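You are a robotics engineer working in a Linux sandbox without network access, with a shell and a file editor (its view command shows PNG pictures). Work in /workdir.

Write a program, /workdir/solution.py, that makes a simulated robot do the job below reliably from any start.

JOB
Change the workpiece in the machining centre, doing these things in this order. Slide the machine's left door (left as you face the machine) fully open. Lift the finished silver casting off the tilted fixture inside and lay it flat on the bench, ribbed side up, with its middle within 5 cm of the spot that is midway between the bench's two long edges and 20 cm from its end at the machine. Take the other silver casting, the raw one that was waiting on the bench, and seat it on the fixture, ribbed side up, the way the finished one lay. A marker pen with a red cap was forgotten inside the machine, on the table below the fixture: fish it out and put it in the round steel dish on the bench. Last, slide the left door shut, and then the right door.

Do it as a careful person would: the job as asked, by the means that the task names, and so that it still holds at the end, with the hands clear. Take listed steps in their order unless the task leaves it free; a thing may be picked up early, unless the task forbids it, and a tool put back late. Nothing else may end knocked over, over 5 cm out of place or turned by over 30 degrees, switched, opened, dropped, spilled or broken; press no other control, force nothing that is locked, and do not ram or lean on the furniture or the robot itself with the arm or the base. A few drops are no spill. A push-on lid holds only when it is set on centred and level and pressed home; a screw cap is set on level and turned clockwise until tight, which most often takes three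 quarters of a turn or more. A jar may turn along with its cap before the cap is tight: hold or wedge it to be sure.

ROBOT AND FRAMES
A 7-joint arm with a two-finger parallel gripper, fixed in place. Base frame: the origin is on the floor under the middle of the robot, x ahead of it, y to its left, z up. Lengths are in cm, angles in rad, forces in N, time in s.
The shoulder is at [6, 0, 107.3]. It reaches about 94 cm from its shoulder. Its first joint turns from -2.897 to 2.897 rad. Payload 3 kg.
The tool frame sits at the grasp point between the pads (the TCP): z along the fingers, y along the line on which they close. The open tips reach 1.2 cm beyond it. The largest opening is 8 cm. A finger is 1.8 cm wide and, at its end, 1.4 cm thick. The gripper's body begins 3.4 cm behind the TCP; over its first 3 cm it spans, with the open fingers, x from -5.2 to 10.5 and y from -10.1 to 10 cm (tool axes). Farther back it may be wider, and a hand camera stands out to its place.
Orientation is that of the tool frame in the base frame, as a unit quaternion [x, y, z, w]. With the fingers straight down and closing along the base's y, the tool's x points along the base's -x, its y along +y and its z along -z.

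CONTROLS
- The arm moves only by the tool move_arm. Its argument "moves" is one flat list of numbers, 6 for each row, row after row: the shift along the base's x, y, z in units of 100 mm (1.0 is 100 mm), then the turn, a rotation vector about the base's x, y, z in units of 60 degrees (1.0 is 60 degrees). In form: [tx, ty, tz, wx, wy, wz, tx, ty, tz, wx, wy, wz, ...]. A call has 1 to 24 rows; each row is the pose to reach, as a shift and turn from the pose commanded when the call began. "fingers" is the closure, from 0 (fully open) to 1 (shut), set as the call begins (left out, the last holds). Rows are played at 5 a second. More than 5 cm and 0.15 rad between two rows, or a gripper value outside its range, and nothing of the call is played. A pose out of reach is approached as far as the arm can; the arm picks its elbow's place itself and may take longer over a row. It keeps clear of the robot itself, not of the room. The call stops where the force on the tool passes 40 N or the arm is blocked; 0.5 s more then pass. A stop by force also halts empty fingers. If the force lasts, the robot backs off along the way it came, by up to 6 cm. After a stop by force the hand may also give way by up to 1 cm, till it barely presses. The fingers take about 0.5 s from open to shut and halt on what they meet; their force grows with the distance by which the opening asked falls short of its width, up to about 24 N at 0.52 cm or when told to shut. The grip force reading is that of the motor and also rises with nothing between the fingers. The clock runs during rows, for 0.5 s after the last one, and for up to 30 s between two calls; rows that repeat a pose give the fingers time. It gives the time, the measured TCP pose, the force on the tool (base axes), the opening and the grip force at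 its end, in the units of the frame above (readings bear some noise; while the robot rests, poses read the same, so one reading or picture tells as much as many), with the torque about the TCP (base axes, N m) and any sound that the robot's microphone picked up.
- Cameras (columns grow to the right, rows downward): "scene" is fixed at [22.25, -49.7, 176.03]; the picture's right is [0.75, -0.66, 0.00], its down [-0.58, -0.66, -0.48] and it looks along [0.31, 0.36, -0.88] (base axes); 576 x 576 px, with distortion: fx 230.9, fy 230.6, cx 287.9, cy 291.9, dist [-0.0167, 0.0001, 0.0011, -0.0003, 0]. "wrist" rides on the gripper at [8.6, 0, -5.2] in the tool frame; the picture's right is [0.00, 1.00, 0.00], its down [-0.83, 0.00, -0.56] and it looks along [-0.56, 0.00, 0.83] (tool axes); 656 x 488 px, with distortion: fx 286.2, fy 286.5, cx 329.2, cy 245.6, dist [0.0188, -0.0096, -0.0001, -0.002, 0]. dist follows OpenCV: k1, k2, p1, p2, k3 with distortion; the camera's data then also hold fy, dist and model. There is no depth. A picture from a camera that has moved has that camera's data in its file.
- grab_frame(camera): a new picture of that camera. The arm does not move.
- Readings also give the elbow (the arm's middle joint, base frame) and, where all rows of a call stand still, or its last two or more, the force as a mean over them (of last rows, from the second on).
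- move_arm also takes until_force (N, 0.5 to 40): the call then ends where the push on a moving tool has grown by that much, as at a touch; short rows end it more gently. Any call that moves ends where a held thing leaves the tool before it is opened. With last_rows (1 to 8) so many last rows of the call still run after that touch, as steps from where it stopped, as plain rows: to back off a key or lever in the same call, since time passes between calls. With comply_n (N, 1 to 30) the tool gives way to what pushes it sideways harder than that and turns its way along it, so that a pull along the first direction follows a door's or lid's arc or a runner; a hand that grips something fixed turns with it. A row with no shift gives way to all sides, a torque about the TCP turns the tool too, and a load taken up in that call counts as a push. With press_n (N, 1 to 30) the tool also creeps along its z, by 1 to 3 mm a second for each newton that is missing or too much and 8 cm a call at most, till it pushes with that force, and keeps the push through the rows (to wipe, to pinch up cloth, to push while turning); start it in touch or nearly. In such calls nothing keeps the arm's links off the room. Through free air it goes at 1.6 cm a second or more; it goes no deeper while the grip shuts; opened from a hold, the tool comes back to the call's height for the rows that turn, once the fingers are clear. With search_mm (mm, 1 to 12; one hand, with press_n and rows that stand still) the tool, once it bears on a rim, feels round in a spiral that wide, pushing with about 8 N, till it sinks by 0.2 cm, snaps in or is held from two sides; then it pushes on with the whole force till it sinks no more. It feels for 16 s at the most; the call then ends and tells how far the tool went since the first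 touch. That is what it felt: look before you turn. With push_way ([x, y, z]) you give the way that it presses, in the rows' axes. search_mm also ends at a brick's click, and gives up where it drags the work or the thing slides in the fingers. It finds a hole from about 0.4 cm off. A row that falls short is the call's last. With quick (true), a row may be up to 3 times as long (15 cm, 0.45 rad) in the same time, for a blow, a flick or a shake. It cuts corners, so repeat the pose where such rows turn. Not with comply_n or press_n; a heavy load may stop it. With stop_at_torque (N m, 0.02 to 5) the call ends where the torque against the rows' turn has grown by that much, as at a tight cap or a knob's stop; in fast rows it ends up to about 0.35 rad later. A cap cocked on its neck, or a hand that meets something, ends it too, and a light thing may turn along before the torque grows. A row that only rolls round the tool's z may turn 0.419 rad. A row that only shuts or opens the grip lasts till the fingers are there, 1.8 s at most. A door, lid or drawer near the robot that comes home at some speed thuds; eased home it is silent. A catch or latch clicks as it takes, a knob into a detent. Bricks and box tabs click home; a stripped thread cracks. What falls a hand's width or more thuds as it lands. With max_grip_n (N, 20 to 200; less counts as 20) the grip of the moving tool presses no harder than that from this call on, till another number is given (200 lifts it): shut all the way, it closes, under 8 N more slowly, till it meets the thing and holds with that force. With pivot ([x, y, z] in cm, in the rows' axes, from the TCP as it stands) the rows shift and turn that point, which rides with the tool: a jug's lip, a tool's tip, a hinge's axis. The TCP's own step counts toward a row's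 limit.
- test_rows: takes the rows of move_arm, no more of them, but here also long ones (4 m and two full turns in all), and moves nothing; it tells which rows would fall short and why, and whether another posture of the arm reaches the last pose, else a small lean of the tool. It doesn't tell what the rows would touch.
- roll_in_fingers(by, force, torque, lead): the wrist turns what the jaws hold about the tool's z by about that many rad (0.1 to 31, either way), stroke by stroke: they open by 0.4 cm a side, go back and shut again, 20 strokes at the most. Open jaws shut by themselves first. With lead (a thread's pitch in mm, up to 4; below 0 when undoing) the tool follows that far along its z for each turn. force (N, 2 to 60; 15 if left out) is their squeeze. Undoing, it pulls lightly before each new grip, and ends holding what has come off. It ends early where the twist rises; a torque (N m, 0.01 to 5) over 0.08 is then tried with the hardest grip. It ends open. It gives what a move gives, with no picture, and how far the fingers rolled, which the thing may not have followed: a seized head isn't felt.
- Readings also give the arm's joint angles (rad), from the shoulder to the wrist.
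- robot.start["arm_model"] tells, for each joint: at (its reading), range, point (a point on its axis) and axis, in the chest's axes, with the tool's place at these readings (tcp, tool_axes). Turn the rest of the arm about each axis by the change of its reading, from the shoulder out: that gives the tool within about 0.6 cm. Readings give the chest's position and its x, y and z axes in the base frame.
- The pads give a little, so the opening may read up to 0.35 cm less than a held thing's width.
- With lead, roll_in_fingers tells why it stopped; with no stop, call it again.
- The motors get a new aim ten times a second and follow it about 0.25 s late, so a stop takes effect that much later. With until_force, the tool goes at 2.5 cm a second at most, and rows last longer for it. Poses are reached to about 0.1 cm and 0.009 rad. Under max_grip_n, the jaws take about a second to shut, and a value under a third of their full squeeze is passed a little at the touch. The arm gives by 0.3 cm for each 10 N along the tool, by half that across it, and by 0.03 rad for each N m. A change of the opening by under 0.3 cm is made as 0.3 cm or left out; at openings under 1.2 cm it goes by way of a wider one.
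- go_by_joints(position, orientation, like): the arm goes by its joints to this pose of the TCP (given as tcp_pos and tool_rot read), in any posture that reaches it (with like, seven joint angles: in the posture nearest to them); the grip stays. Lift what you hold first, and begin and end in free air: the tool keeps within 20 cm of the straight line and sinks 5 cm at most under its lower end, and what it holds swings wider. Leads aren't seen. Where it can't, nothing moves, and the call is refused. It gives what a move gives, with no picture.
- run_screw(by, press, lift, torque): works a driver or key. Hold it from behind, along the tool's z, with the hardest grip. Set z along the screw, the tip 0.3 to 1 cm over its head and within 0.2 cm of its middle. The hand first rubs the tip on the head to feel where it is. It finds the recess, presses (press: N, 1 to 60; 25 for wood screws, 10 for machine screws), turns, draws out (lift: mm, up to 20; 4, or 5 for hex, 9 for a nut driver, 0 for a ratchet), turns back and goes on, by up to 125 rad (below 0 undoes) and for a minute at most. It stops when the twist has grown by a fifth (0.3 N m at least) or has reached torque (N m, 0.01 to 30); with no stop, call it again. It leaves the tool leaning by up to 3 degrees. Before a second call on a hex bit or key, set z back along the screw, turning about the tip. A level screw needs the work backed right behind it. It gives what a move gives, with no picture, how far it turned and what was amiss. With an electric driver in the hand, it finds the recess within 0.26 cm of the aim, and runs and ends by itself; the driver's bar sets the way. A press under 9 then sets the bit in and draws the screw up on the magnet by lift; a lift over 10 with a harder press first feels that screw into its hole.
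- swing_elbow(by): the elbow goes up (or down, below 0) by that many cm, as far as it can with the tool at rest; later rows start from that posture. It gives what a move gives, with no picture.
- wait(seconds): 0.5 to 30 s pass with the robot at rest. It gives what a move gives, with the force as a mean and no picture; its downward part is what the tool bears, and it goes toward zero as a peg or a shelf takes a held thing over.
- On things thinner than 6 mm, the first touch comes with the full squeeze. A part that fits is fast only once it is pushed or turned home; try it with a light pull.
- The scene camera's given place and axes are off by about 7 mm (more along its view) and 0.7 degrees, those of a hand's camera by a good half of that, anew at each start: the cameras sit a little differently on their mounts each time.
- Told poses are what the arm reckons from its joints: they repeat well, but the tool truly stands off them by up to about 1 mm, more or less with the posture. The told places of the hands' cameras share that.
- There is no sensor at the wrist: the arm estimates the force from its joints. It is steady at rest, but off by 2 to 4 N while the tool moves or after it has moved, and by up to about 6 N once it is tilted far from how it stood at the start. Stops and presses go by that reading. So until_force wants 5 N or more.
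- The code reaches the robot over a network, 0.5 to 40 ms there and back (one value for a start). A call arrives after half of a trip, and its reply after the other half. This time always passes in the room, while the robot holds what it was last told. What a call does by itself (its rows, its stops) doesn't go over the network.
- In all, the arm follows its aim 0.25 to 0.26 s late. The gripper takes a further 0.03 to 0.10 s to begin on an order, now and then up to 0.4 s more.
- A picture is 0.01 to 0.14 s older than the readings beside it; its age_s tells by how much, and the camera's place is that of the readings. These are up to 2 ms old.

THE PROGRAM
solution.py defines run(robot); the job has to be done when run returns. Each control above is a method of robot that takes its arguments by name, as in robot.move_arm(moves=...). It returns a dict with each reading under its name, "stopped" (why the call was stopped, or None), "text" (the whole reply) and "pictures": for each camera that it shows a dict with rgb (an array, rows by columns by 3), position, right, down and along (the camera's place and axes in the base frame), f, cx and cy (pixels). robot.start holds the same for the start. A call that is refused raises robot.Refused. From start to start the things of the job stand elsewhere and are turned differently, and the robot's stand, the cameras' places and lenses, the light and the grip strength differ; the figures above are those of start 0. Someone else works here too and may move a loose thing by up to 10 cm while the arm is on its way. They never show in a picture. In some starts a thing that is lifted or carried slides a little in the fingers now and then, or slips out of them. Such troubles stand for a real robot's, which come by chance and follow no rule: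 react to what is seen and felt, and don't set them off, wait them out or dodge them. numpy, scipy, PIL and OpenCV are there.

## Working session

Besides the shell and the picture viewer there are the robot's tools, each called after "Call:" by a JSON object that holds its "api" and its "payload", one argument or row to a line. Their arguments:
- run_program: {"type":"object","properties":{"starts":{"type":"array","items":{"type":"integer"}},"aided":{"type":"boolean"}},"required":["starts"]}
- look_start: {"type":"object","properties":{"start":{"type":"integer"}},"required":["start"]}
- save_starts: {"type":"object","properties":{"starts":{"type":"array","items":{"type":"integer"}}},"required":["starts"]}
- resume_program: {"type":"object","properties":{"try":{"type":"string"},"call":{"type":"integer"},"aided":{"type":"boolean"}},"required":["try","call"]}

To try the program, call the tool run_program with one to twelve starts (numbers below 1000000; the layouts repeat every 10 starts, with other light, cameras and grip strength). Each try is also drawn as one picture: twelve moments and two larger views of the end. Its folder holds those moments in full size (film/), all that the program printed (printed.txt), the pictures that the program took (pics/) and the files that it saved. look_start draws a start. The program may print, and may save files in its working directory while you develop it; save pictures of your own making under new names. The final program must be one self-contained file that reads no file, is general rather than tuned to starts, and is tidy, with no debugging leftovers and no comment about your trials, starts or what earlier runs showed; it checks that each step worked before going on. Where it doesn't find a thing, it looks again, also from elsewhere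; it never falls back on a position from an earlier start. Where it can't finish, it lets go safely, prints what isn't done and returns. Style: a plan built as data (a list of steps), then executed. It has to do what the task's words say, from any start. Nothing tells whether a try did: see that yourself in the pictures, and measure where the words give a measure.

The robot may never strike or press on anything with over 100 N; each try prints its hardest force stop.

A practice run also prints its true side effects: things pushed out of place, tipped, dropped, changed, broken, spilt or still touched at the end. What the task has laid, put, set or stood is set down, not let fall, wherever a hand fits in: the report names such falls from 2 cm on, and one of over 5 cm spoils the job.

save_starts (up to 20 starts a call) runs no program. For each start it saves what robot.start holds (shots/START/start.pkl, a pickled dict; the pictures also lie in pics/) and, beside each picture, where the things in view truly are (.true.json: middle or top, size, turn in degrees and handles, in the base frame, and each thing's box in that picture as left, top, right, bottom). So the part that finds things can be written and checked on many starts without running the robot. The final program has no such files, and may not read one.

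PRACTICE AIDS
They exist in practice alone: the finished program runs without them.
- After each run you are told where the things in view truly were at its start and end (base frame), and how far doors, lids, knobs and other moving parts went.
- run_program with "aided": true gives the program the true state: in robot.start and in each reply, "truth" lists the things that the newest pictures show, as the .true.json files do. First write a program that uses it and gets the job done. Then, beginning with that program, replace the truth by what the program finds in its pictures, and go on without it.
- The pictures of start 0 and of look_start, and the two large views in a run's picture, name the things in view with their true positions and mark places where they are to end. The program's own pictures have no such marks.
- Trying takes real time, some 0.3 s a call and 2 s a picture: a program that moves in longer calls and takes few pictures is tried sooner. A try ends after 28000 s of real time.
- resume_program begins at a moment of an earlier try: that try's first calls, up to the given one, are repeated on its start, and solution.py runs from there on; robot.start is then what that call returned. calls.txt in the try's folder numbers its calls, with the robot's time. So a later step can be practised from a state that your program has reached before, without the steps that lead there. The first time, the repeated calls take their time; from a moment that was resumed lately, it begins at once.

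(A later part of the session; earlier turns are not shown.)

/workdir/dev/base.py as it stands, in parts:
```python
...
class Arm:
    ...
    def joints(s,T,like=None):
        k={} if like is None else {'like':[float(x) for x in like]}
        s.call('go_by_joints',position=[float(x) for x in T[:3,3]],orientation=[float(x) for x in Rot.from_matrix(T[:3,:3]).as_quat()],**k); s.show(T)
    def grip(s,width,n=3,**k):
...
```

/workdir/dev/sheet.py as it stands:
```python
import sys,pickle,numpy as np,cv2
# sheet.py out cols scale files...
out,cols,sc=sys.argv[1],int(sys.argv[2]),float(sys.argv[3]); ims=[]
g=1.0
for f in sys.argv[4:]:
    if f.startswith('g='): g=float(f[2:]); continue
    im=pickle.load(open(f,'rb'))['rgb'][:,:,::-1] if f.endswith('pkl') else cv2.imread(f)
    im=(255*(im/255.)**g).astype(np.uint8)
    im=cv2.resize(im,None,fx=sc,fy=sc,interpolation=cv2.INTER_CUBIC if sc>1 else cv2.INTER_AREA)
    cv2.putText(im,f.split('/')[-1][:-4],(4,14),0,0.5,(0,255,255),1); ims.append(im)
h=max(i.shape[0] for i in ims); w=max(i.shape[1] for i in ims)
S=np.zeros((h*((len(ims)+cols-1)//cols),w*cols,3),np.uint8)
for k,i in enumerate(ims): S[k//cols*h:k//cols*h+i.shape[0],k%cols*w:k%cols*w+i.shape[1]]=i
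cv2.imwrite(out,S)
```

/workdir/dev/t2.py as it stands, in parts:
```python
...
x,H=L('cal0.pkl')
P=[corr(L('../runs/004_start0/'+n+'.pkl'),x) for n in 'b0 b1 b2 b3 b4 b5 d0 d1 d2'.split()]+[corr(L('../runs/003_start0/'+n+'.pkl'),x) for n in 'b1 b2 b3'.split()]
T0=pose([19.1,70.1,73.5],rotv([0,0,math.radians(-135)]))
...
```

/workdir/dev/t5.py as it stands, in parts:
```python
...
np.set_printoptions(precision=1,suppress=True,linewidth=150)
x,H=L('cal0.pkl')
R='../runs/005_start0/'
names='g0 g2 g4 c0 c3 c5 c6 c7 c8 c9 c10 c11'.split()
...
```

Call:
{"api": "run_program", "payload": {
  "starts": [0],
  "aided": true
}}

```text
start 0: the program ran to its end; ended at 107 s after 63 calls; force stops 0; side effects: none; picture: runs/007_start0/film.png
truly, at the start (base frame, cm): left machine door middle [62.4, 6.0, 145.3], slid to 0.0 (shut 0.0, open 44.8); timing cover casting middle [78.7, -37.9, 125.5], turned -135.0 degrees; robot bench top [36.4, 105.0, 72.0], turned -135.0 degrees; raw timing cover middle [19.1, 70.1, 73.5], turned -135.0 degrees; fixture seat top [79.3, -38.6, 124.3], turned -135.0 degrees; marker pen middle [57.6, -32.3, 92.9], turned 45.0 degrees; chip dish middle [47.4, 34.6, 74.1], turned -135.0 degrees; right machine door middle [-8.3, -64.7, 145.3], slid to 44.8 (shut 0.0, open 44.8); front fixture clamp middle [61.1, -30.6, 117.7], turned to 72.0 degrees (shut 0.0, open 72.0)
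truly, at the end (base frame, cm): left machine door middle [94.1, 37.7, 145.3], slid to 44.8 (shut 0.0, open 44.8); timing cover casting middle [65.5, 65.2, 73.5], turned -40.0 degrees; robot bench top [36.4, 105.0, 72.0], turned -135.0 degrees; raw timing cover middle [78.7, -37.9, 125.5], turned -135.0 degrees; fixture seat top [79.3, -38.6, 124.3], turned -135.0 degrees; marker pen middle [57.6, -32.3, 92.9], turned 45.0 degrees; chip dish middle [47.4, 34.6, 74.1], turned -135.0 degrees; right machine door middle [-8.3, -64.7, 145.3], slid to 44.8 (shut 0.0, open 44.8)
truly, parts that move: left machine door slides from 0 (shut) to 448 (open) mm: 0 at the start, 0 to 448 on the way, 448 at the end; right machine door slides from 0 (shut) to 448 (open) mm: 448 at the start, 448 to 448 on the way, 448 at the end; front fixture clamp turns from 0 (shut) to 72 (open) degrees: 72 at the start, 72 to 72 on the way, 72 at the end; front piston rod slides from 0 (shut) to 13 (open) mm: 13.3 at the start, 13.3 to 13.3 on the way, 13.3 at the end; spindle turns from 0 (shut) to 360 (open) degrees: 0 at the start, 0 to 0 on the way, 0 at the end; right fixture clamp turns from 0 (shut) to 72 (open) degrees: 72 at the start, 72 to 72 on the way, 72 at the end; left fixture clamp turns from 0 (shut) to 72 (open) degrees: 72 at the start, 72 to 72 on the way, 72 at the end; tilting fixture turns from 0 (shut) to 35 (open) degrees: 35 at the start, 35 to 35 on the way, 35 at the end
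.52, -0.489, 0.459, 0.552, 0.874, -3.218]   
t=62.4 [65.86, 61.92, 78.23] F [2.3, 0.0, -1.8] M [0.35, 0.2, -0.04] w 2.55 0.1 q [0.941, 1.529, -0.508, 0.459, 0.576, 0.866, -3.222]   
t=65.2 [46.64, 43.24, 106.23] F [2.1, 0.3, 0.7] M [-0.03, 0.05, 0.09] w 2.55 0.2 q [1.642, -0.002, -0.82, 2.21, -0.086, 0.583, -2.946] err 0.17 0.006  
t=67.2 [28.25, 55.48, 101.16] F [0.1, 0.0, 0.1] M [0.08, -0.04, 0.11] w 2.55 0.0 q [1.85, 0.271, -0.705, 1.95, 0.209, 1.002, -1.995] err 0.05 0.007  
t=69.6 [16.3, 69.27, 77.68] F [-0.9, -1.3, -1.1] M [0.38, -0.09, 0.11] w 2.55 0.1 q [1.862, 0.97, -0.541, 1.515, 0.62, 0.829, -1.178] err 0.05 0.008  
t=71.4 [16.33, 69.29, 74.64] F [-0.2, -0.7, -0.3] M [0.32, -0.07, 0.25] w 2.55 0.1 q [1.841, 1.031, -0.513, 1.482, 0.623, 0.798, -1.164] err 0.05 0.004  
t=73.1 [16.32, 69.28, 74.62] F [1.1, 0.5, -0.4] M [0.25, 0.28, -0.14] w 1.3 24.0 q [1.841, 1.033, -0.515, 1.478, 0.625, 0.801, -1.154]   
t=74.8 [16.3, 69.34, 78.57] F [0.4, 0.2, -14.1] M [0.18, 0.26, 0.14] w 1.3 23.8 q [1.873, 0.958, -0.555, 1.517, 0.616, 0.846, -1.182] err 0.09 0.014  
t=84.4 [50.46, -6.2, 133.58] F [-0.6, 0.3, -12.3] M [-0.12, 0.14, 0.22] w 1.3 23.4 q [1.241, -0.883, -0.653, 2.044, -1.108, 1.7, -1.738] err 0.02 0.013  
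t=89.3 [71.66, -34.42, 133.72] F [-1.2, -0.3, -14.3] M [0.24, -0.07, 0.25] w 1.3 24.1 q [1.887, -0.829, -1.518, 1.101, -1.325, 1.461, -2.321] err 0.16 0.010  
t=91.0 [73.98, -36.73, 128.83] F [-2.6, 1.1, -12.0] M [0.03, -0.05, 0.47] w 1.3 23.8 q [1.923, -0.899, -1.587, 1.094, -1.363, 1.389, -2.32] err 0.09 0.005  
t=93.9 [75.63, -38.35, 125.74] F [-8.1, 6.8, -4.0] M [0.32, -0.21, 0.02] w 1.3 23.9 q [1.963, -0.953, -1.634, 1.059, -1.391, 1.34, -2.316] err 0.61 0.016  
t=94.9 [75.63, -38.35, 125.74] F [-8.0, 6.8, -4.2] M [0.27, -0.23, 0.03] w 1.3 23.7 q [1.963, -0.953, -1.634, 1.059, -1.391, 1.34, -2.316]   
[[ 0.99989381  0.01415135  0.00347968 -0.04392182]
 [-0.01412988  0.99988145 -0.00611871  0.09140178]
 [-0.00356585  0.00606889  0.99997523  0.12700388]
 [ 0.          0.          0.          1.        ]]
t=97.8 [75.59, -38.35, 125.6] F [-0.5, 0.7, -0.8] M [-0.03, -0.17, 0.14] w 2.6 0.1 q [1.96, -0.953, -1.634, 1.065, -1.391, 1.34, -2.323]   
t=99.0 [70.9, -33.88, 135.0] F [-1.4, -1.1, -0.5] M [0.16, -0.26, 0.26] w 2.6 0.2 q [1.878, -0.805, -1.513, 1.091, -1.283, 1.477, -2.337] err 0.59 0.008  
t=106.6 [35.39, -0.0, 145.04] F [0.5, -0.3, -0.2] M [0.22, -0.03, 0.16] w 2.6 0.1 q [0.485, -0.691, -0.105, 1.747, -0.414, 1.911, 1.012] err 0.05 0.006
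```

```bash
cd /workdir/runs/007_start0; sed -n 8,30p printed.txt | cut -c1-700; python3 ../../dev/sheet.py ../../v/a.png 3 0.8 g=0.7 p4.pkl p6.pkl p9.pkl q3.pkl q6.pkl s0.pkl
```

```text
t=20.9 [35.24, 0.04, 145.03] F [-0.3, 1.3, -0.6] M [0.1, -0.21, 0.16] w 8.01 0.0 q [-0.045, -0.7, 0.117, 1.768, -0.185, 1.824, 0.77] err 0.13 0.006  
[ 0.55513612 -0.60149571 -0.57447959]
[ 0.55513612 -0.60149571 -0.57447959]
{'stopped': None, 'text': 'every row is in reach', 'every row is in reach': '', 'pictures': {}}
{'stopped': None, 'text': 'would fall short: row 2, 3 (row 2: joint 7 at its end (1 is at the shoulder); short by 4.3 cm and 0.611 rad; another posture of the arm reaches the last pose)', 'would fall short': 'row 2, 3 (row 2: joint 7 at its end (1 is at the shoulder); short by 4.3 cm and 0.611 rad; another posture of the arm reaches the last pose)', 'pictures': {}}
{'stopped': None, 'text': 'would fall short: row 2, 3 (row 2: the arm is stretched; short by 4.8 cm and 0.035 rad; no clear posture reaches the last pose from here)', 'would fall short': 'row 2, 3 (row 2: the arm is stretched; short by 4.8 cm and 0.035 rad; no clear posture reaches the last pose from here)', 'pictures': {}}
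t=27.2 [49.5, -14.2, 140.01] F [-0.6, -0.6, -0.1] M [0.38, -0.12, 0.44] w 2.6 0.0 q [0.588, -0.672, -0.452, 1.97, -0.846, 1.363, -2.183] err 0.06 0.007  
t=29.1 [70.72, -33.58, 135.53] F [-0.6, 1.6, -0.1] M [-0.04, 0.02, 0.12] w 2.6 0.1 q [0.529, 0.257, -1.105, 1.555, -0.136, 0.564, -2.613] err 0.09 0.011  
t=30.0 [74.03, -36.7, 128.78] F [-1.6, -0.2, -1.0] M [-0.04, -0.42, 0.24] w 2.6 0.0 q [0.318, 0.415, -0.951, 1.543, 0.012, 0.421, -2.679] err 0.16 0.008  
t=32.1 [75.58, -38.47, 125.67] F [-1.9, 0.5, 0.2] M [-0.06, -0.47, 0.26] w 2.6 0.1 q [0.201, 0.489, -0.855, 1.496, 0.079, 0.393, -2.724] err 0.08 0.005  
t=33.1 [75.54, -38.48, 125.64] F [-1.0, -1.3, -0.6] M [0.11, -0.4, 0.4] w 2.6 0.0 q [0.201, 0.487, -0.855, 1.497, 0.079, 0.391, -2.724]   
t=34.6 [75.67, -38.32, 125.64] F [1.7, 1.4, -2.1] M [-0.11, -0.45, 0.6] w 1.39 23.9 q [0.199, 0.485, -0.848, 1.497, 0.08, 0.387, -2.735]   
t=37.1 [74.27, -37.36, 128.15] F [1.9, 0.4, -13.1] M [0.07, 0.13, 0.18] w 1.39 23.8 q [0.293, 0.436, -0.939, 1.525, 0.044, 0.428, -2.698] err 0.22 0.009  
t=39.2 [71.64, -34.52, 133.52] F [0.5, 0.1, -13.7] M [0.09, 0.15, 0.31] w 1.39 23.8 q [0.459, 0.293, -1.049, 1.566, -0.113, 0.51, -2.621] err 0.07 0.005  
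t=40.7 [71.65, -34.53, 133.52] F [0.3, -0.1, -13.6] M [0.11, 0.16, 0.35] w 1.39 24.4 q [0.459, 0.295, -1.049, 1.566, -0.113, 0.51, -2.621]   
t=45.0 [50.43, -6.16, 133.59] F [-0.8, -1.0, -13.7] M [0.15, -0.1, 0.49] w 1.41 24.1 q [0.667, -0.733, -0.358, 2.271, -1.169, 1.286, -1.707] err 0.11 0.000  
t=47.9 [50.95, 9.23, 131.2] F [-1.3, 0.3, -12.4] M [-0.02, -0.35, 0.25] w 1.41 23.9 q [1.185, -0.693, -0.641, 2.032, -0.557, 1.37, -2.686] err 0.08 0.011  
t=55.7 [65.81, 62.04, 79.32] F [0.7, 1.6, -12.2] M [-0.13, -0.04, -0.14] w 1.36 24.4 q [0.955, 1.447, -0.438, 0.576, 0.508, 0.827, -3.227] err 0.43 0.009  
t=57.2 [65.83, 62.09, 79.35] F [0.9, 1.7, -12.2] M [-0.09, 0.04, -0.15] w 1.36 23.6 q [0.955, 1.445, -0.438, 0.576, 0.508, 0.829, -3.227]   
t=58.6 [65.81, 61.98, 78.49] F [-0.7, 1.0, -12.2] M [-0.06, -0.3, -0.07] w 1.36 24.1 q [0.937, 1.52, -0.489, 0.459, 0.552, 0.874, -3.218] err 4.86 0.006  
t=60.1 [65.81, 61.98, 78.49] F [-0.6, 0.8, -12.2] M [-0.04, -0.31, -0.07] w 1.34 24.4 q [0.937, 1.52, -0.489, 0.459, 0.552, 0.874, -3.218]   
t=62.4 [65.86, 61.92, 78.23] F [2.3, 0.0, -1.8] M [0.35, 0.2, -0.04] w 2.55 0.1 q [0.941, 1.529, -0.508, 0.459, 0.576, 0.866, -3.222]   
t=65.2 [46.64, 43.24, 106.23] F [2.1, 0.3, 0.7] M [-0.03, 0.05, 0.09] w 2.55 0.2 q [1.642, -0.002, -0.82, 2.21, -0.086, 0.583, -2.946] err 0.17 0.006  
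```

View /workdir/v/a.png

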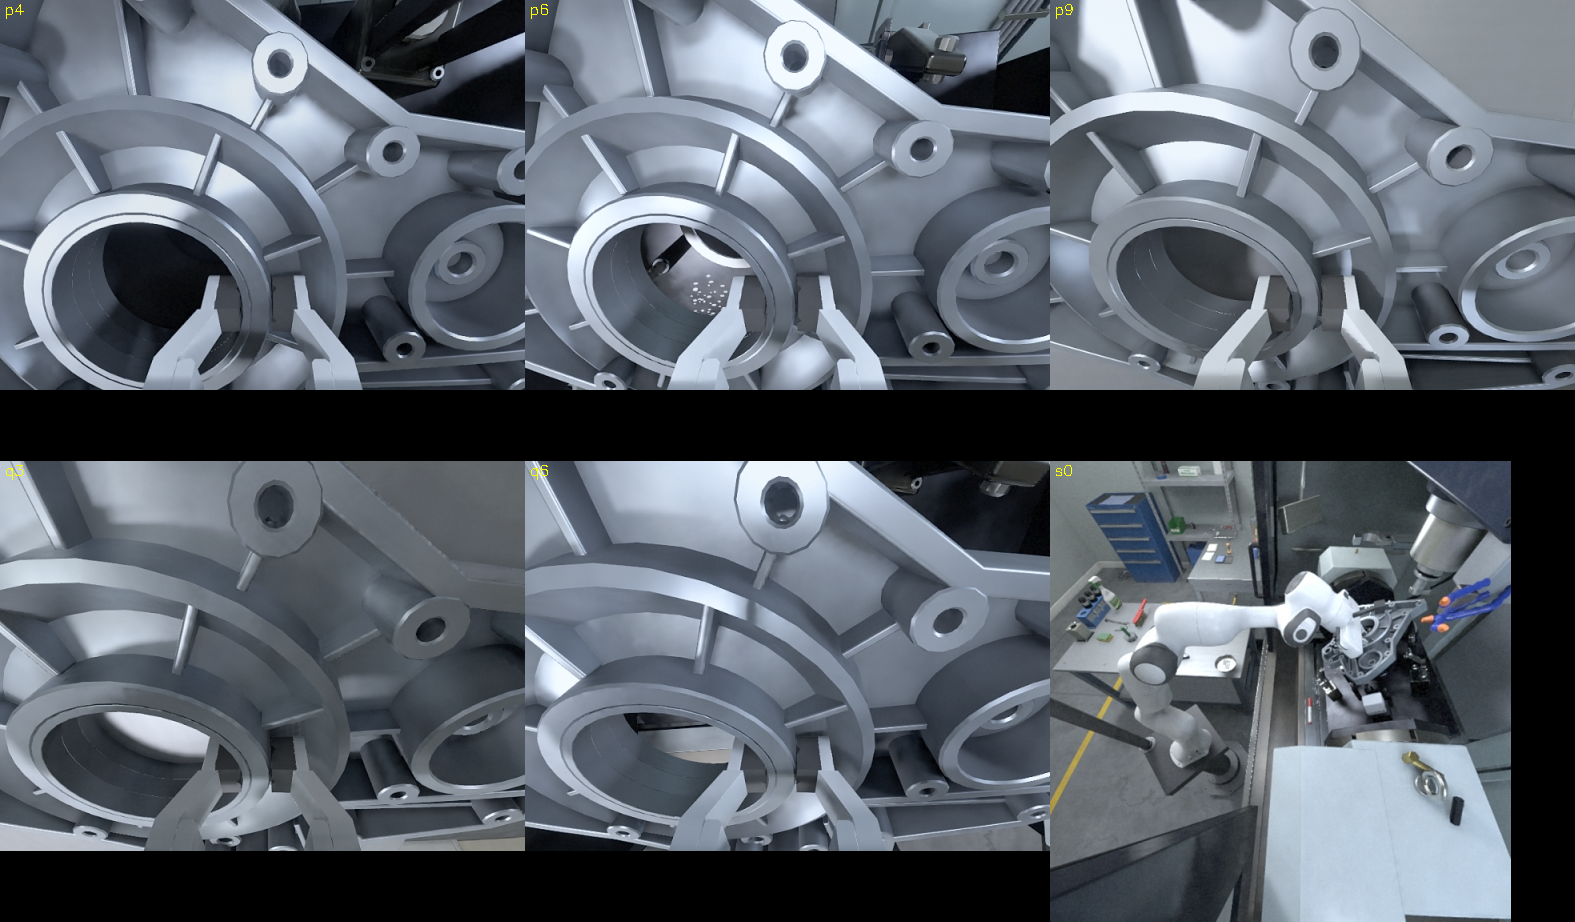

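```bash
mkdir -p /workdir/src && cd /workdir/src && cat > a_geometry.py <<'EOF'
"""Change the workpiece in the machining centre.

The job is the list of steps in PLAN, at the end of this file. Lengths are in cm
and poses are 4 x 4 matrices. The program knows the shapes of the machine and of
the castings; where anything stands is measured with the cameras.
"""
import itertools
import math

import cv2
import numpy as np
from scipy.ndimage import maximum_filter
from scipy.optimize import least_squares
from scipy.spatial.transform import Rotation


class StepFailed(Exception):
    """A step could not be finished."""


# ------------------------------------------------------------------ geometry

def unit(v):
    v = np.asarray(v, float)
    return v / np.linalg.norm(v, axis=-1, keepdims=True)


def pose(position, rotation=np.eye(3)):
    T = np.eye(4)
    T[:3, :3], T[:3, 3] = rotation, position
    return T


def shift(x=0.0, y=0.0, z=0.0):
    return pose([x, y, z])


def turn(axis, degrees):
    return pose([0, 0, 0], Rotation.from_euler(axis, degrees, degrees=True).as_matrix())


def twist(six):
    """The pose given by a shift and a rotation vector."""
    return pose(six[:3], Rotation.from_rotvec(six[3:]).as_matrix())


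def inverse(T):
    return np.linalg.inv(T)


def apply(T, points):
    return np.asarray(points, float) @ T[:3, :3].T + T[:3, 3]


def rotation_between(A, B):
    return Rotation.from_matrix(B[:3, :3] @ A[:3, :3].T).as_rotvec()


def gap(A, B):
    """Distance (cm) and angle (degrees) between two poses."""
    return (np.linalg.norm(B[:3, 3] - A[:3, 3]),
            math.degrees(np.linalg.norm(rotation_between(A, B))))


def heading(v):
    return math.degrees(math.atan2(v[1], v[0]))


def toward(degrees):
    return np.array([math.cos(math.radians(degrees)), math.sin(math.radians(degrees)), 0.0])


def wrap(degrees):
    return (degrees + 180) % 360 - 180


def flat(position, yaw):
    return pose(position) @ turn("z", yaw)


def hand(position, yaw, pitch=0.0, roll=0.0):
    """Tool pose: fingers pitched from straight down toward yaw, camera behind them."""
    return flat(position, yaw) @ turn("y", 180 - pitch) @ turn("z", roll)


def backed(T, distance):
    return T @ shift(z=-distance)


def span(low, high, step):
    return np.arange(low, high + step / 2, step)

EOF
cat > b_vision.py <<'EOF'

# -------------------------------------------------------------------- vision
# A shape is an array of edge points: x, y, z and the edge's normal.

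def circle(x, y, z, radius, spacing):
    a = np.linspace(0, 2 * math.pi, max(8, round(2 * math.pi * radius / spacing)), endpoint=False)
    normals = np.c_[np.cos(a), np.sin(a), 0 * a]
    return np.c_[[x, y, z] + radius * normals, normals]


def line(a, b, normal, spacing):
    a, b = np.array(a, float), np.array(b, float)
    count = max(1, round(np.linalg.norm(b - a) / spacing))
    t = (np.arange(count)[:, None] + 0.5) / count
    return np.c_[a + t * (b - a), np.tile(unit(normal), (count, 1))]


class View:
    """A picture with its camera."""

    def __init__(self, picture, jaws=None):
        self.rgb = np.asarray(picture["rgb"], np.float32)
        self.grey = np.log(self.rgb.mean(axis=2) + 12)
        axes = np.column_stack([picture[k] for k in ("right", "down", "along")])
        self.told = pose(picture["position"], Rotation.from_matrix(axes).as_matrix())
        self.place = self.told
        self.focal = np.array([picture["f"], picture.get("fy", picture["f"])])
        self.middle = np.array([picture["cx"], picture["cy"]])
        self.dist = np.array(picture.get("dist", [0] * 5), float)
        self.free = np.zeros(self.grey.shape, np.uint8)
        self.free[3:-3, 3:-3] = 1
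        if jaws is not None:
            self.hide_fingers(jaws)
        self.fields = {}

    def hide_fingers(self, jaws):
        for side in (-1, 1):
            outline = [(jaws * 14 - 22, 334), (jaws * 14 + 62, 334), (jaws * 25 + 135, 488),
                       (jaws * 22, 488), (jaws * 14 - 18, 420)]
            corners = [(self.middle[0] + side * x, y) for x, y in outline]
            cv2.fillPoly(self.free, [np.int32(corners)], 0)

    def corrected(self, mount_error):
        self.place = self.told @ twist(mount_error)
        return self

    def project(self, points):
        c = (points - self.place[:3, 3]) @ self.place[:3, :3]
        depth = np.maximum(c[..., 2], 1e-3)
        x, y = np.clip(c[..., 0] / depth, -2, 2), np.clip(c[..., 1] / depth, -2, 2)
        k1, k2, p1, p2, k3 = self.dist
        r = x * x + y * y
        g = 1 + r * (k1 + r * (k2 + r * k3))
        return self.middle + self.focal * np.stack(
            [x * g + 2 * p1 * x * y + p2 * (r + 2 * x * x),
             y * g + p1 * (r + 2 * y * y) + 2 * p2 * x * y], axis=-1)

    def scale(self, point):
        """Pixels per cm at a point."""
        return self.focal[0] / np.linalg.norm(point - self.place[:3, 3])

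    @staticmethod
    def sample(image, pixels):
        at = pixels.reshape(-1, 2).astype(np.float32)
        rows = np.pad(at, ((0, -len(at) % 1024), (0, 0))).reshape(-1, 1024, 2)
        values = cv2.remap(image, rows, None, cv2.INTER_LINEAR).reshape(rows.size // 2, -1)
        return values[:len(at)].reshape(pixels.shape[:-1] + image.shape[2:])

    def sees(self, pixels):
        return self.sample(self.free, pixels) > 0

    def edges_at(self, poses, shape):
        """Where a shape's edge points fall in the picture, and their normals there."""
        R, t = poses[..., :3, :3], poses[..., None, :3, 3]
        points = shape[:, :3] @ np.swapaxes(R, -1, -2) + t
        tangents = shape[:, 6:9] @ np.swapaxes(R, -1, -2)
        pixels = self.project(points)
        along = self.project(points + 0.02 * tangents) - pixels + 1e-9
        return pixels, unit(along[..., ::-1] * [1, -1])

    def edge_field(self, blur):
        """Strength and doubled direction of the edges, so that their sign does not count."""
        if blur not in self.fields:
            smooth = cv2.GaussianBlur(self.grey, (0, 0), max(0.7, blur / 2))
            gx, gy = (cv2.Sobel(smooth, -1, dx, 1 - dx, scale=1 / 8) for dx in (1, 0))
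            norm = gx * gx + gy * gy + (0.03 / max(1, blur / 2)) ** 2
            field = np.dstack([gx * gx - gy * gy, 2 * gx * gy]) / norm[..., None]
            self.fields[blur] = cv2.GaussianBlur(field * self.free[..., None], (0, 0), blur)
        return self.fields[blur]

    def match(self, poses, shape, blur):
        """How well the picture's edges bear out the shape at each pose (up to 1)."""
        scores = []
        for some in np.array_split(poses, 1 + len(poses) * len(shape) // 200000):
            pixels, n = self.edges_at(some, shape)
            field = self.sample(self.edge_field(blur), pixels)
            agree = (field[..., 0] * (n[..., 0] ** 2 - n[..., 1] ** 2)
                     + field[..., 1] * 2 * n[..., 0] * n[..., 1])
            scores.append(agree.mean(axis=1))
        return np.concatenate(scores)

    def measure(self, T, shape, reach):
        """The nearest clear edge, within reach pixels, for each of the shape's points."""
        pixels, n = self.edges_at(T, shape)
        seen = self.sees(pixels)
        steps = span(-reach - 1, reach + 1, 0.5)
        across = pixels[:, None] + steps[:, None] * n[:, None]
        along = (n[:, ::-1] * [1, -1])[:, None]
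        profile = sum(self.sample(self.grey, across + k * along) for k in (-1, 0, 1)) / 3
        slope = np.abs(profile[:, 2:] - profile[:, :-2])
        peak = (slope[:, 1:-1] >= slope[:, :-2]) & (slope[:, 1:-1] > slope[:, 2:])
        merit = np.sqrt(slope[:, 1:-1]) * peak * np.exp(-(steps[2:-2] / reach) ** 2)
        best, i = merit.argmax(axis=1) + 1, np.arange(len(pixels))
        left, top, right = slope[i, best - 1], slope[i, best], slope[i, best + 1]
        offset = steps[best + 1] + 0.25 * (right - left) / np.maximum(2 * top - left - right, 1e-6)
        found = seen & (merit.max(axis=1) > 0) & (top > 0.035)
        return shape[found, :3], (pixels + offset[:, None] * n)[found], n[found], seen.sum()

    def misfit(self, T, measured):
        points, pixels, normals, _ = measured
        return ((self.project(apply(T, points)) - pixels) * normals).sum(axis=1)


def with_tangents(*parts):
    """Join level edges into a shape."""
    shape = np.vstack(parts)
    return np.c_[shape, np.cross([0, 0, 1.0], shape[:, 3:6])]


def peaks(scores, count):
    """Indices of the best local maxima of a grid of scores."""
    tops = np.flatnonzero(scores == maximum_filter(scores, 5))
    return tops[np.argsort(-scores.ravel()[tops])[:count]]


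def fit_pose(view, shape, T, reaches):
    """Draw a pose onto the picture's edges. Returns it and the share of points that fit."""
    for reach in reaches:
        measured = view.measure(T, shape, reach)
        if len(measured[0]) < 40:
            return T, 0.0
        step = least_squares(lambda s: view.misfit(T @ twist(s), measured), np.zeros(6),
                             loss="cauchy", f_scale=reach / 4, x_scale=[1, 1, 1, 0.1, 0.1, 0.1])
        T = T @ twist(step.x)
    return T, (np.abs(step.fun) < reach / 3).sum() / measured[3]

EOF
cd ../dev; cat > t6.py <<'EOF'
import pickle,sys
exec(open('../src/a_geometry.py').read()+open('../src/b_vision.py').read())
np.set_printoptions(precision=2,suppress=True,linewidth=170)
x,H=pickle.load(open('cal0.pkl','rb')); H=np.delete(H,11,0)
OUT=np.array([[-2.04,16.16],[-0.28,16.16],[0.68,12.0],[8.4,6.04],[13.32,4.88],[17.84,-3.0],[17.84,-6.48],[15.04,-8.44],[8.0,-9.88],[8.0,-13.92],[3.72,-16.28],[-0.8,-16.28],[-2.52,-12.72],[-8.28,-7.92],[-13.6,-4.88],[-17.72,-4.48]])
p0=dict(H=H[:,:2].copy(),hole=np.array([0.38,1.28,0.88,1.28]),out=OUT,rim=np.array([1.1,0.6]),bore=np.array([-1.9,-1.0]),
  rings=np.array([[3.9,1.5],[5.05,1.45],[7.9,1.15],[8.45,0.9]]),
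  cups=np.array([[12.3,-0.95,1.2,2.8,3.3],[1.05,-14.1,1.3,1.15,1.65],[-0.75,-10.5,0.6,0.55,1.15]]),rib=np.array([17.,0.6,0.15]),
  bars=np.array([[6,-5.1,15.5,-4.95,1.1,0.22],[6,-6.85,13.5,-7.2,0.5,0.17],[4.2,-8.3,5.1,-14.3,0.7,0.13]]))
def pack(p): return np.concatenate([v.ravel() for v in p.values()])
def unpack(z):
    o={};i=0
    for k,v in p0.items(): o[k]=z[i:i+v.size].reshape(v.shape); i+=v.size
    return o
def circ(x,y,z,r,n):
    a=np.linspace(0,2*math.pi,n,endpoint=False); nn=np.c_[np.cos(a),np.sin(a),0*a]; return np.c_[[x,y,z]+r*nn,nn]
def ln(a,b,z,off,n):
    d=unit(b-a); nn=np.array([-d[1],d[0],0]); t=(np.arange(n)[:,None]+.5)/n; return np.c_[np.c_[a+t*(b-a),np.full(n,z)]+off*nn,np.tile(nn,(n,1))]
def model(p):
    P=[]
    for h in p['H']: P+=[circ(*h,p['hole'][1],p['hole'][0],12),circ(*h,p['hole'][3],p['hole'][2],16)]
    for i in range(16):
        n=int(np.linalg.norm(OUT[i]-OUT[(i+1)%16])/0.5)
        P+=[ln(p['out'][i],p['out'][(i+1)%16],p['rim'][0],0,n),ln(p['out'][i],p['out'][(i+1)%16],p['rim'][0],-p['rim'][1],n)[1:-1]]
    for r,z in p['rings']: P.append(circ(*p['bore'],z,r,80))
    for (cx,cy,z,r1,r2),n in zip(p['cups'],(40,24,16)): P+=[circ(cx,cy,z,r1,n),circ(cx,cy,z,r2,n)]
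    for k in range(8):
        d=toward(p['rib'][0]+45*k)[:2]
        for s in (-1,1): P.append(ln(p['bore']+5.3*d,p['bore']+7.2*d,p['rib'][1],s*p['rib'][2],6))
    for b in p['bars']:
        for s in (-1,1): P.append(ln(b[:2],b[2:4],b[4],s*b[5],14))
    return with_tangents(*P)
L=lambda f:pickle.load(open('../runs/'+f+'.pkl','rb'))
B=flat([19.1,70.1,73.5],-135); F=flat([78.7,-37.9,125.5],-135)@turn('x',35)
items=[('004_start0/'+n,B) for n in 'b0 b1 b2 b3 b4 b5 d0 d1 d2'.split()]+[('003_start0/b3',B),('005_start0/c3',F),('006_start0/p0',F),('006_start0/p1',F),('006_start0/p2',F),('006_start0/p3',F),('007_start0/p1',F),('007_start0/p3',F),('007_start0/q1',B),('007_start0/q2',B),('007_start0/q9',F)]
V=[View(L(f),L(f)['width']).corrected(x) for f,T in items]; Ts=[T for f,T in items]
p=p0; sh=model(p)
for i,v in enumerate(V):
    s=v.scale(Ts[i][:3,3]); r=max(2,0.25*s)
    cand=np.array([Ts[i]@shift(a,b,c) for a in span(-.5,.5,.1) for b in span(-.5,.5,.1) for c in span(-.4,.4,.2)]); T=cand[v.match(cand,sh,max(1,round(r/3))).argmax()]
    Ts[i],q=fit_pose(v,sh,T,[r,r,max(2,r/2),max(2,r/3)]); D=inverse(items[i][1])@Ts[i]
    print(items[i][0],round(q,2),D[:3,3],np.degrees(rotation_between(np.eye(4),D)))
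z0=pack(p0); z=z0.copy()
for it in range(4):
    sh=model(unpack(z)); idx=np.c_[np.arange(len(sh)),np.zeros((len(sh),2))]; ms=[]
    for v,T in zip(V,Ts):
        r=max(2,0.13*v.scale(T[:3,3])); m=v.measure(T,sh,r)
        I=[np.argmin(np.abs(sh[:,:3]-q).sum(1)) for q in m[0]]; ms.append((np.array(I),m,1/max(1,r/3)))
    def f(w):
        s=model(unpack(w)); return np.concatenate([v.misfit(T,(s[I,:3],)+m[1:])*k for v,T,(I,m,k) in zip(V,Ts,ms)]+[(w-z0)*5])
    z=least_squares(f,z,loss='cauchy',f_scale=0.5,max_nfev=8).x; sh=model(unpack(z)); qs=[]
    for i,v in enumerate(V):
        r=max(2,0.1*v.scale(Ts[i][:3,3])); Ts[i],q=fit_pose(v,sh,Ts[i],[r,r]); qs.append(q)
    print(np.array(qs))
for k,v in unpack(z).items(): print(k,np.round(v,2).tolist())
ims=[]
for i in (8,13,14,18):
    im=cv2.resize(V[i].rgb.astype(np.uint8),None,fx=1.5,fy=1.5,interpolation=cv2.INTER_CUBIC); px,_=V[i].edges_at(Ts[i],sh)
    for q in px[V[i].sees(px)]: cv2.circle(im,tuple(np.int32((q+.5)*1.5)),1,(255,0,0),-1)
    ims.append(im)
cv2.imwrite('../v/a.png',np.vstack([np.hstack(ims[:2]),np.hstack(ims[2:])])[:,:,::-1])
EOF
time python3 t6.py
```

```text
004_start0/b0 0.73 [0.02 0.05 0.06] [ 0.21 -0.2  -0.05]
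004_start0/b1 0.68 [-0.05  0.01  0.01] [ 0.12 -0.37  0.05]
004_start0/b2 0.75 [-0.06 -0.   -0.05] [-0.1   0.08 -0.02]
004_start0/b3 0.65 [-0.03 -0.03  0.06] [-0.07  0.    0.01]
004_start0/b4 0.69 [ 0.01 -0.   -0.01] [-0.14 -0.07  0.04]
004_start0/b5 0.68 [-0.    0.03  0.01] [-0.27 -0.41  0.03]
004_start0/d0 0.53 [0.01 0.02 0.02] [ 0.2  -0.28 -0.  ]
004_start0/d1 0.6 [-0.01  0.03 -0.02] [-0.13 -0.11  0.04]
004_start0/d2 0.54 [-0.03 -0.01  0.  ] [-0.25 -0.26 -0.02]
003_start0/b3 0.71 [0.   0.04 0.02] [ 0.02 -0.25  0.04]
005_start0/c3 0.72 [-0.09  0.01 -0.01] [-0.17  0.09 -0.05]
006_start0/p0 0.67 [-0.09 -0.02 -0.04] [-0.28 -0.37 -0.13]
006_start0/p1 0.56 [-0.06  0.   -0.01] [-0.01 -0.39 -0.1 ]
006_start0/p2 0.48 [-0.07 -0.02  0.02] [-0.07 -0.23 -0.14]
006_start0/p3 0.38 [-0.09 -0.02 -0.  ] [-0.03  0.25 -0.02]
007_start0/p1 0.59 [-0.07  0.   -0.02] [-0.21 -0.53  0.14]
007_start0/p3 0.45 [-0.05  0.01  0.04] [ 0.02 -0.27  0.13]
007_start0/q1 0.39 [-0.04  0.04 -0.04] [ 0.28 -0.05  0.  ]
007_start0/q2 0.38 [-0.04  0.05 -0.04] [-0.19 -0.   -0.27]
007_start0/q9 0.56 [-0.05 -0.02  0.01] [-0.2  -0.46  0.15]
[0.86 0.82 0.85 0.88 0.84 0.81 0.71 0.76 0.78 0.88 0.85 0.81 0.72 0.6  0.57 0.74 0.65 0.51 0.56 0.7 ]
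[0.87 0.83 0.87 0.9  0.89 0.86 0.78 0.78 0.82 0.89 0.89 0.86 0.79 0.65 0.55 0.81 0.7  0.64 0.6  0.79]
[0.86 0.83 0.87 0.9  0.88 0.86 0.81 0.81 0.83 0.89 0.89 0.87 0.82 0.74 0.69 0.84 0.77 0.72 0.69 0.82]
[0.87 0.83 0.86 0.9  0.88 0.85 0.82 0.81 0.83 0.89 0.89 0.88 0.84 0.75 0.72 0.84 0.77 0.75 0.72 0.83]
H [[-1.23, 14.82], [-0.02, 10.83], [4.09, 7.83], [7.9, 4.75], [12.59, 3.73], [16.6, -4.35], [14.9, -7.04], [7.0, -9.27], [6.7, -13.17], [3.11, -10.79], [-1.52, -11.81], [-7.74, -6.71], [-15.87, -3.61], [-11.36, 2.0], [-6.43, 8.81], [8.91, -3.96]]
hole [0.34, 1.24, 0.91, 1.23]
out [[-2.36, 16.16], [-0.34, 16.16], [0.66, 12.03], [8.39, 6.01], [13.44, 4.88], [17.89, -2.76], [17.87, -6.44], [14.95, -8.42], [8.07, -9.96], [8.07, -13.93], [3.6, -16.25], [-0.86, -16.25], [-2.65, -12.58], [-8.69, -7.59], [-13.75, -4.96], [-17.86, -4.55]]
rim [1.21, 0.65]
bore [-1.91, -0.98]
rings [[3.9, 1.45], [5.01, 1.48], [7.89, 1.08], [8.41, 0.88]]
cups [[12.31, -0.96, 1.26, 2.78, 3.3], [1.08, -14.02, 1.31, 1.02, 1.64], [-0.71, -10.48, 0.65, 0.53, 1.02]]
rib [17.25, 0.62, 0.15]
bars [[6.0, -5.16, 15.5, -4.97, 1.03, 0.27], [6.0, -7.02, 13.5, -7.31, 0.42, 0.15], [4.15, -8.31, 5.03, -14.31, 0.84, 0.15]]
real	0m25.769s
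user	0m31.242s
sys	0m0.850s
```

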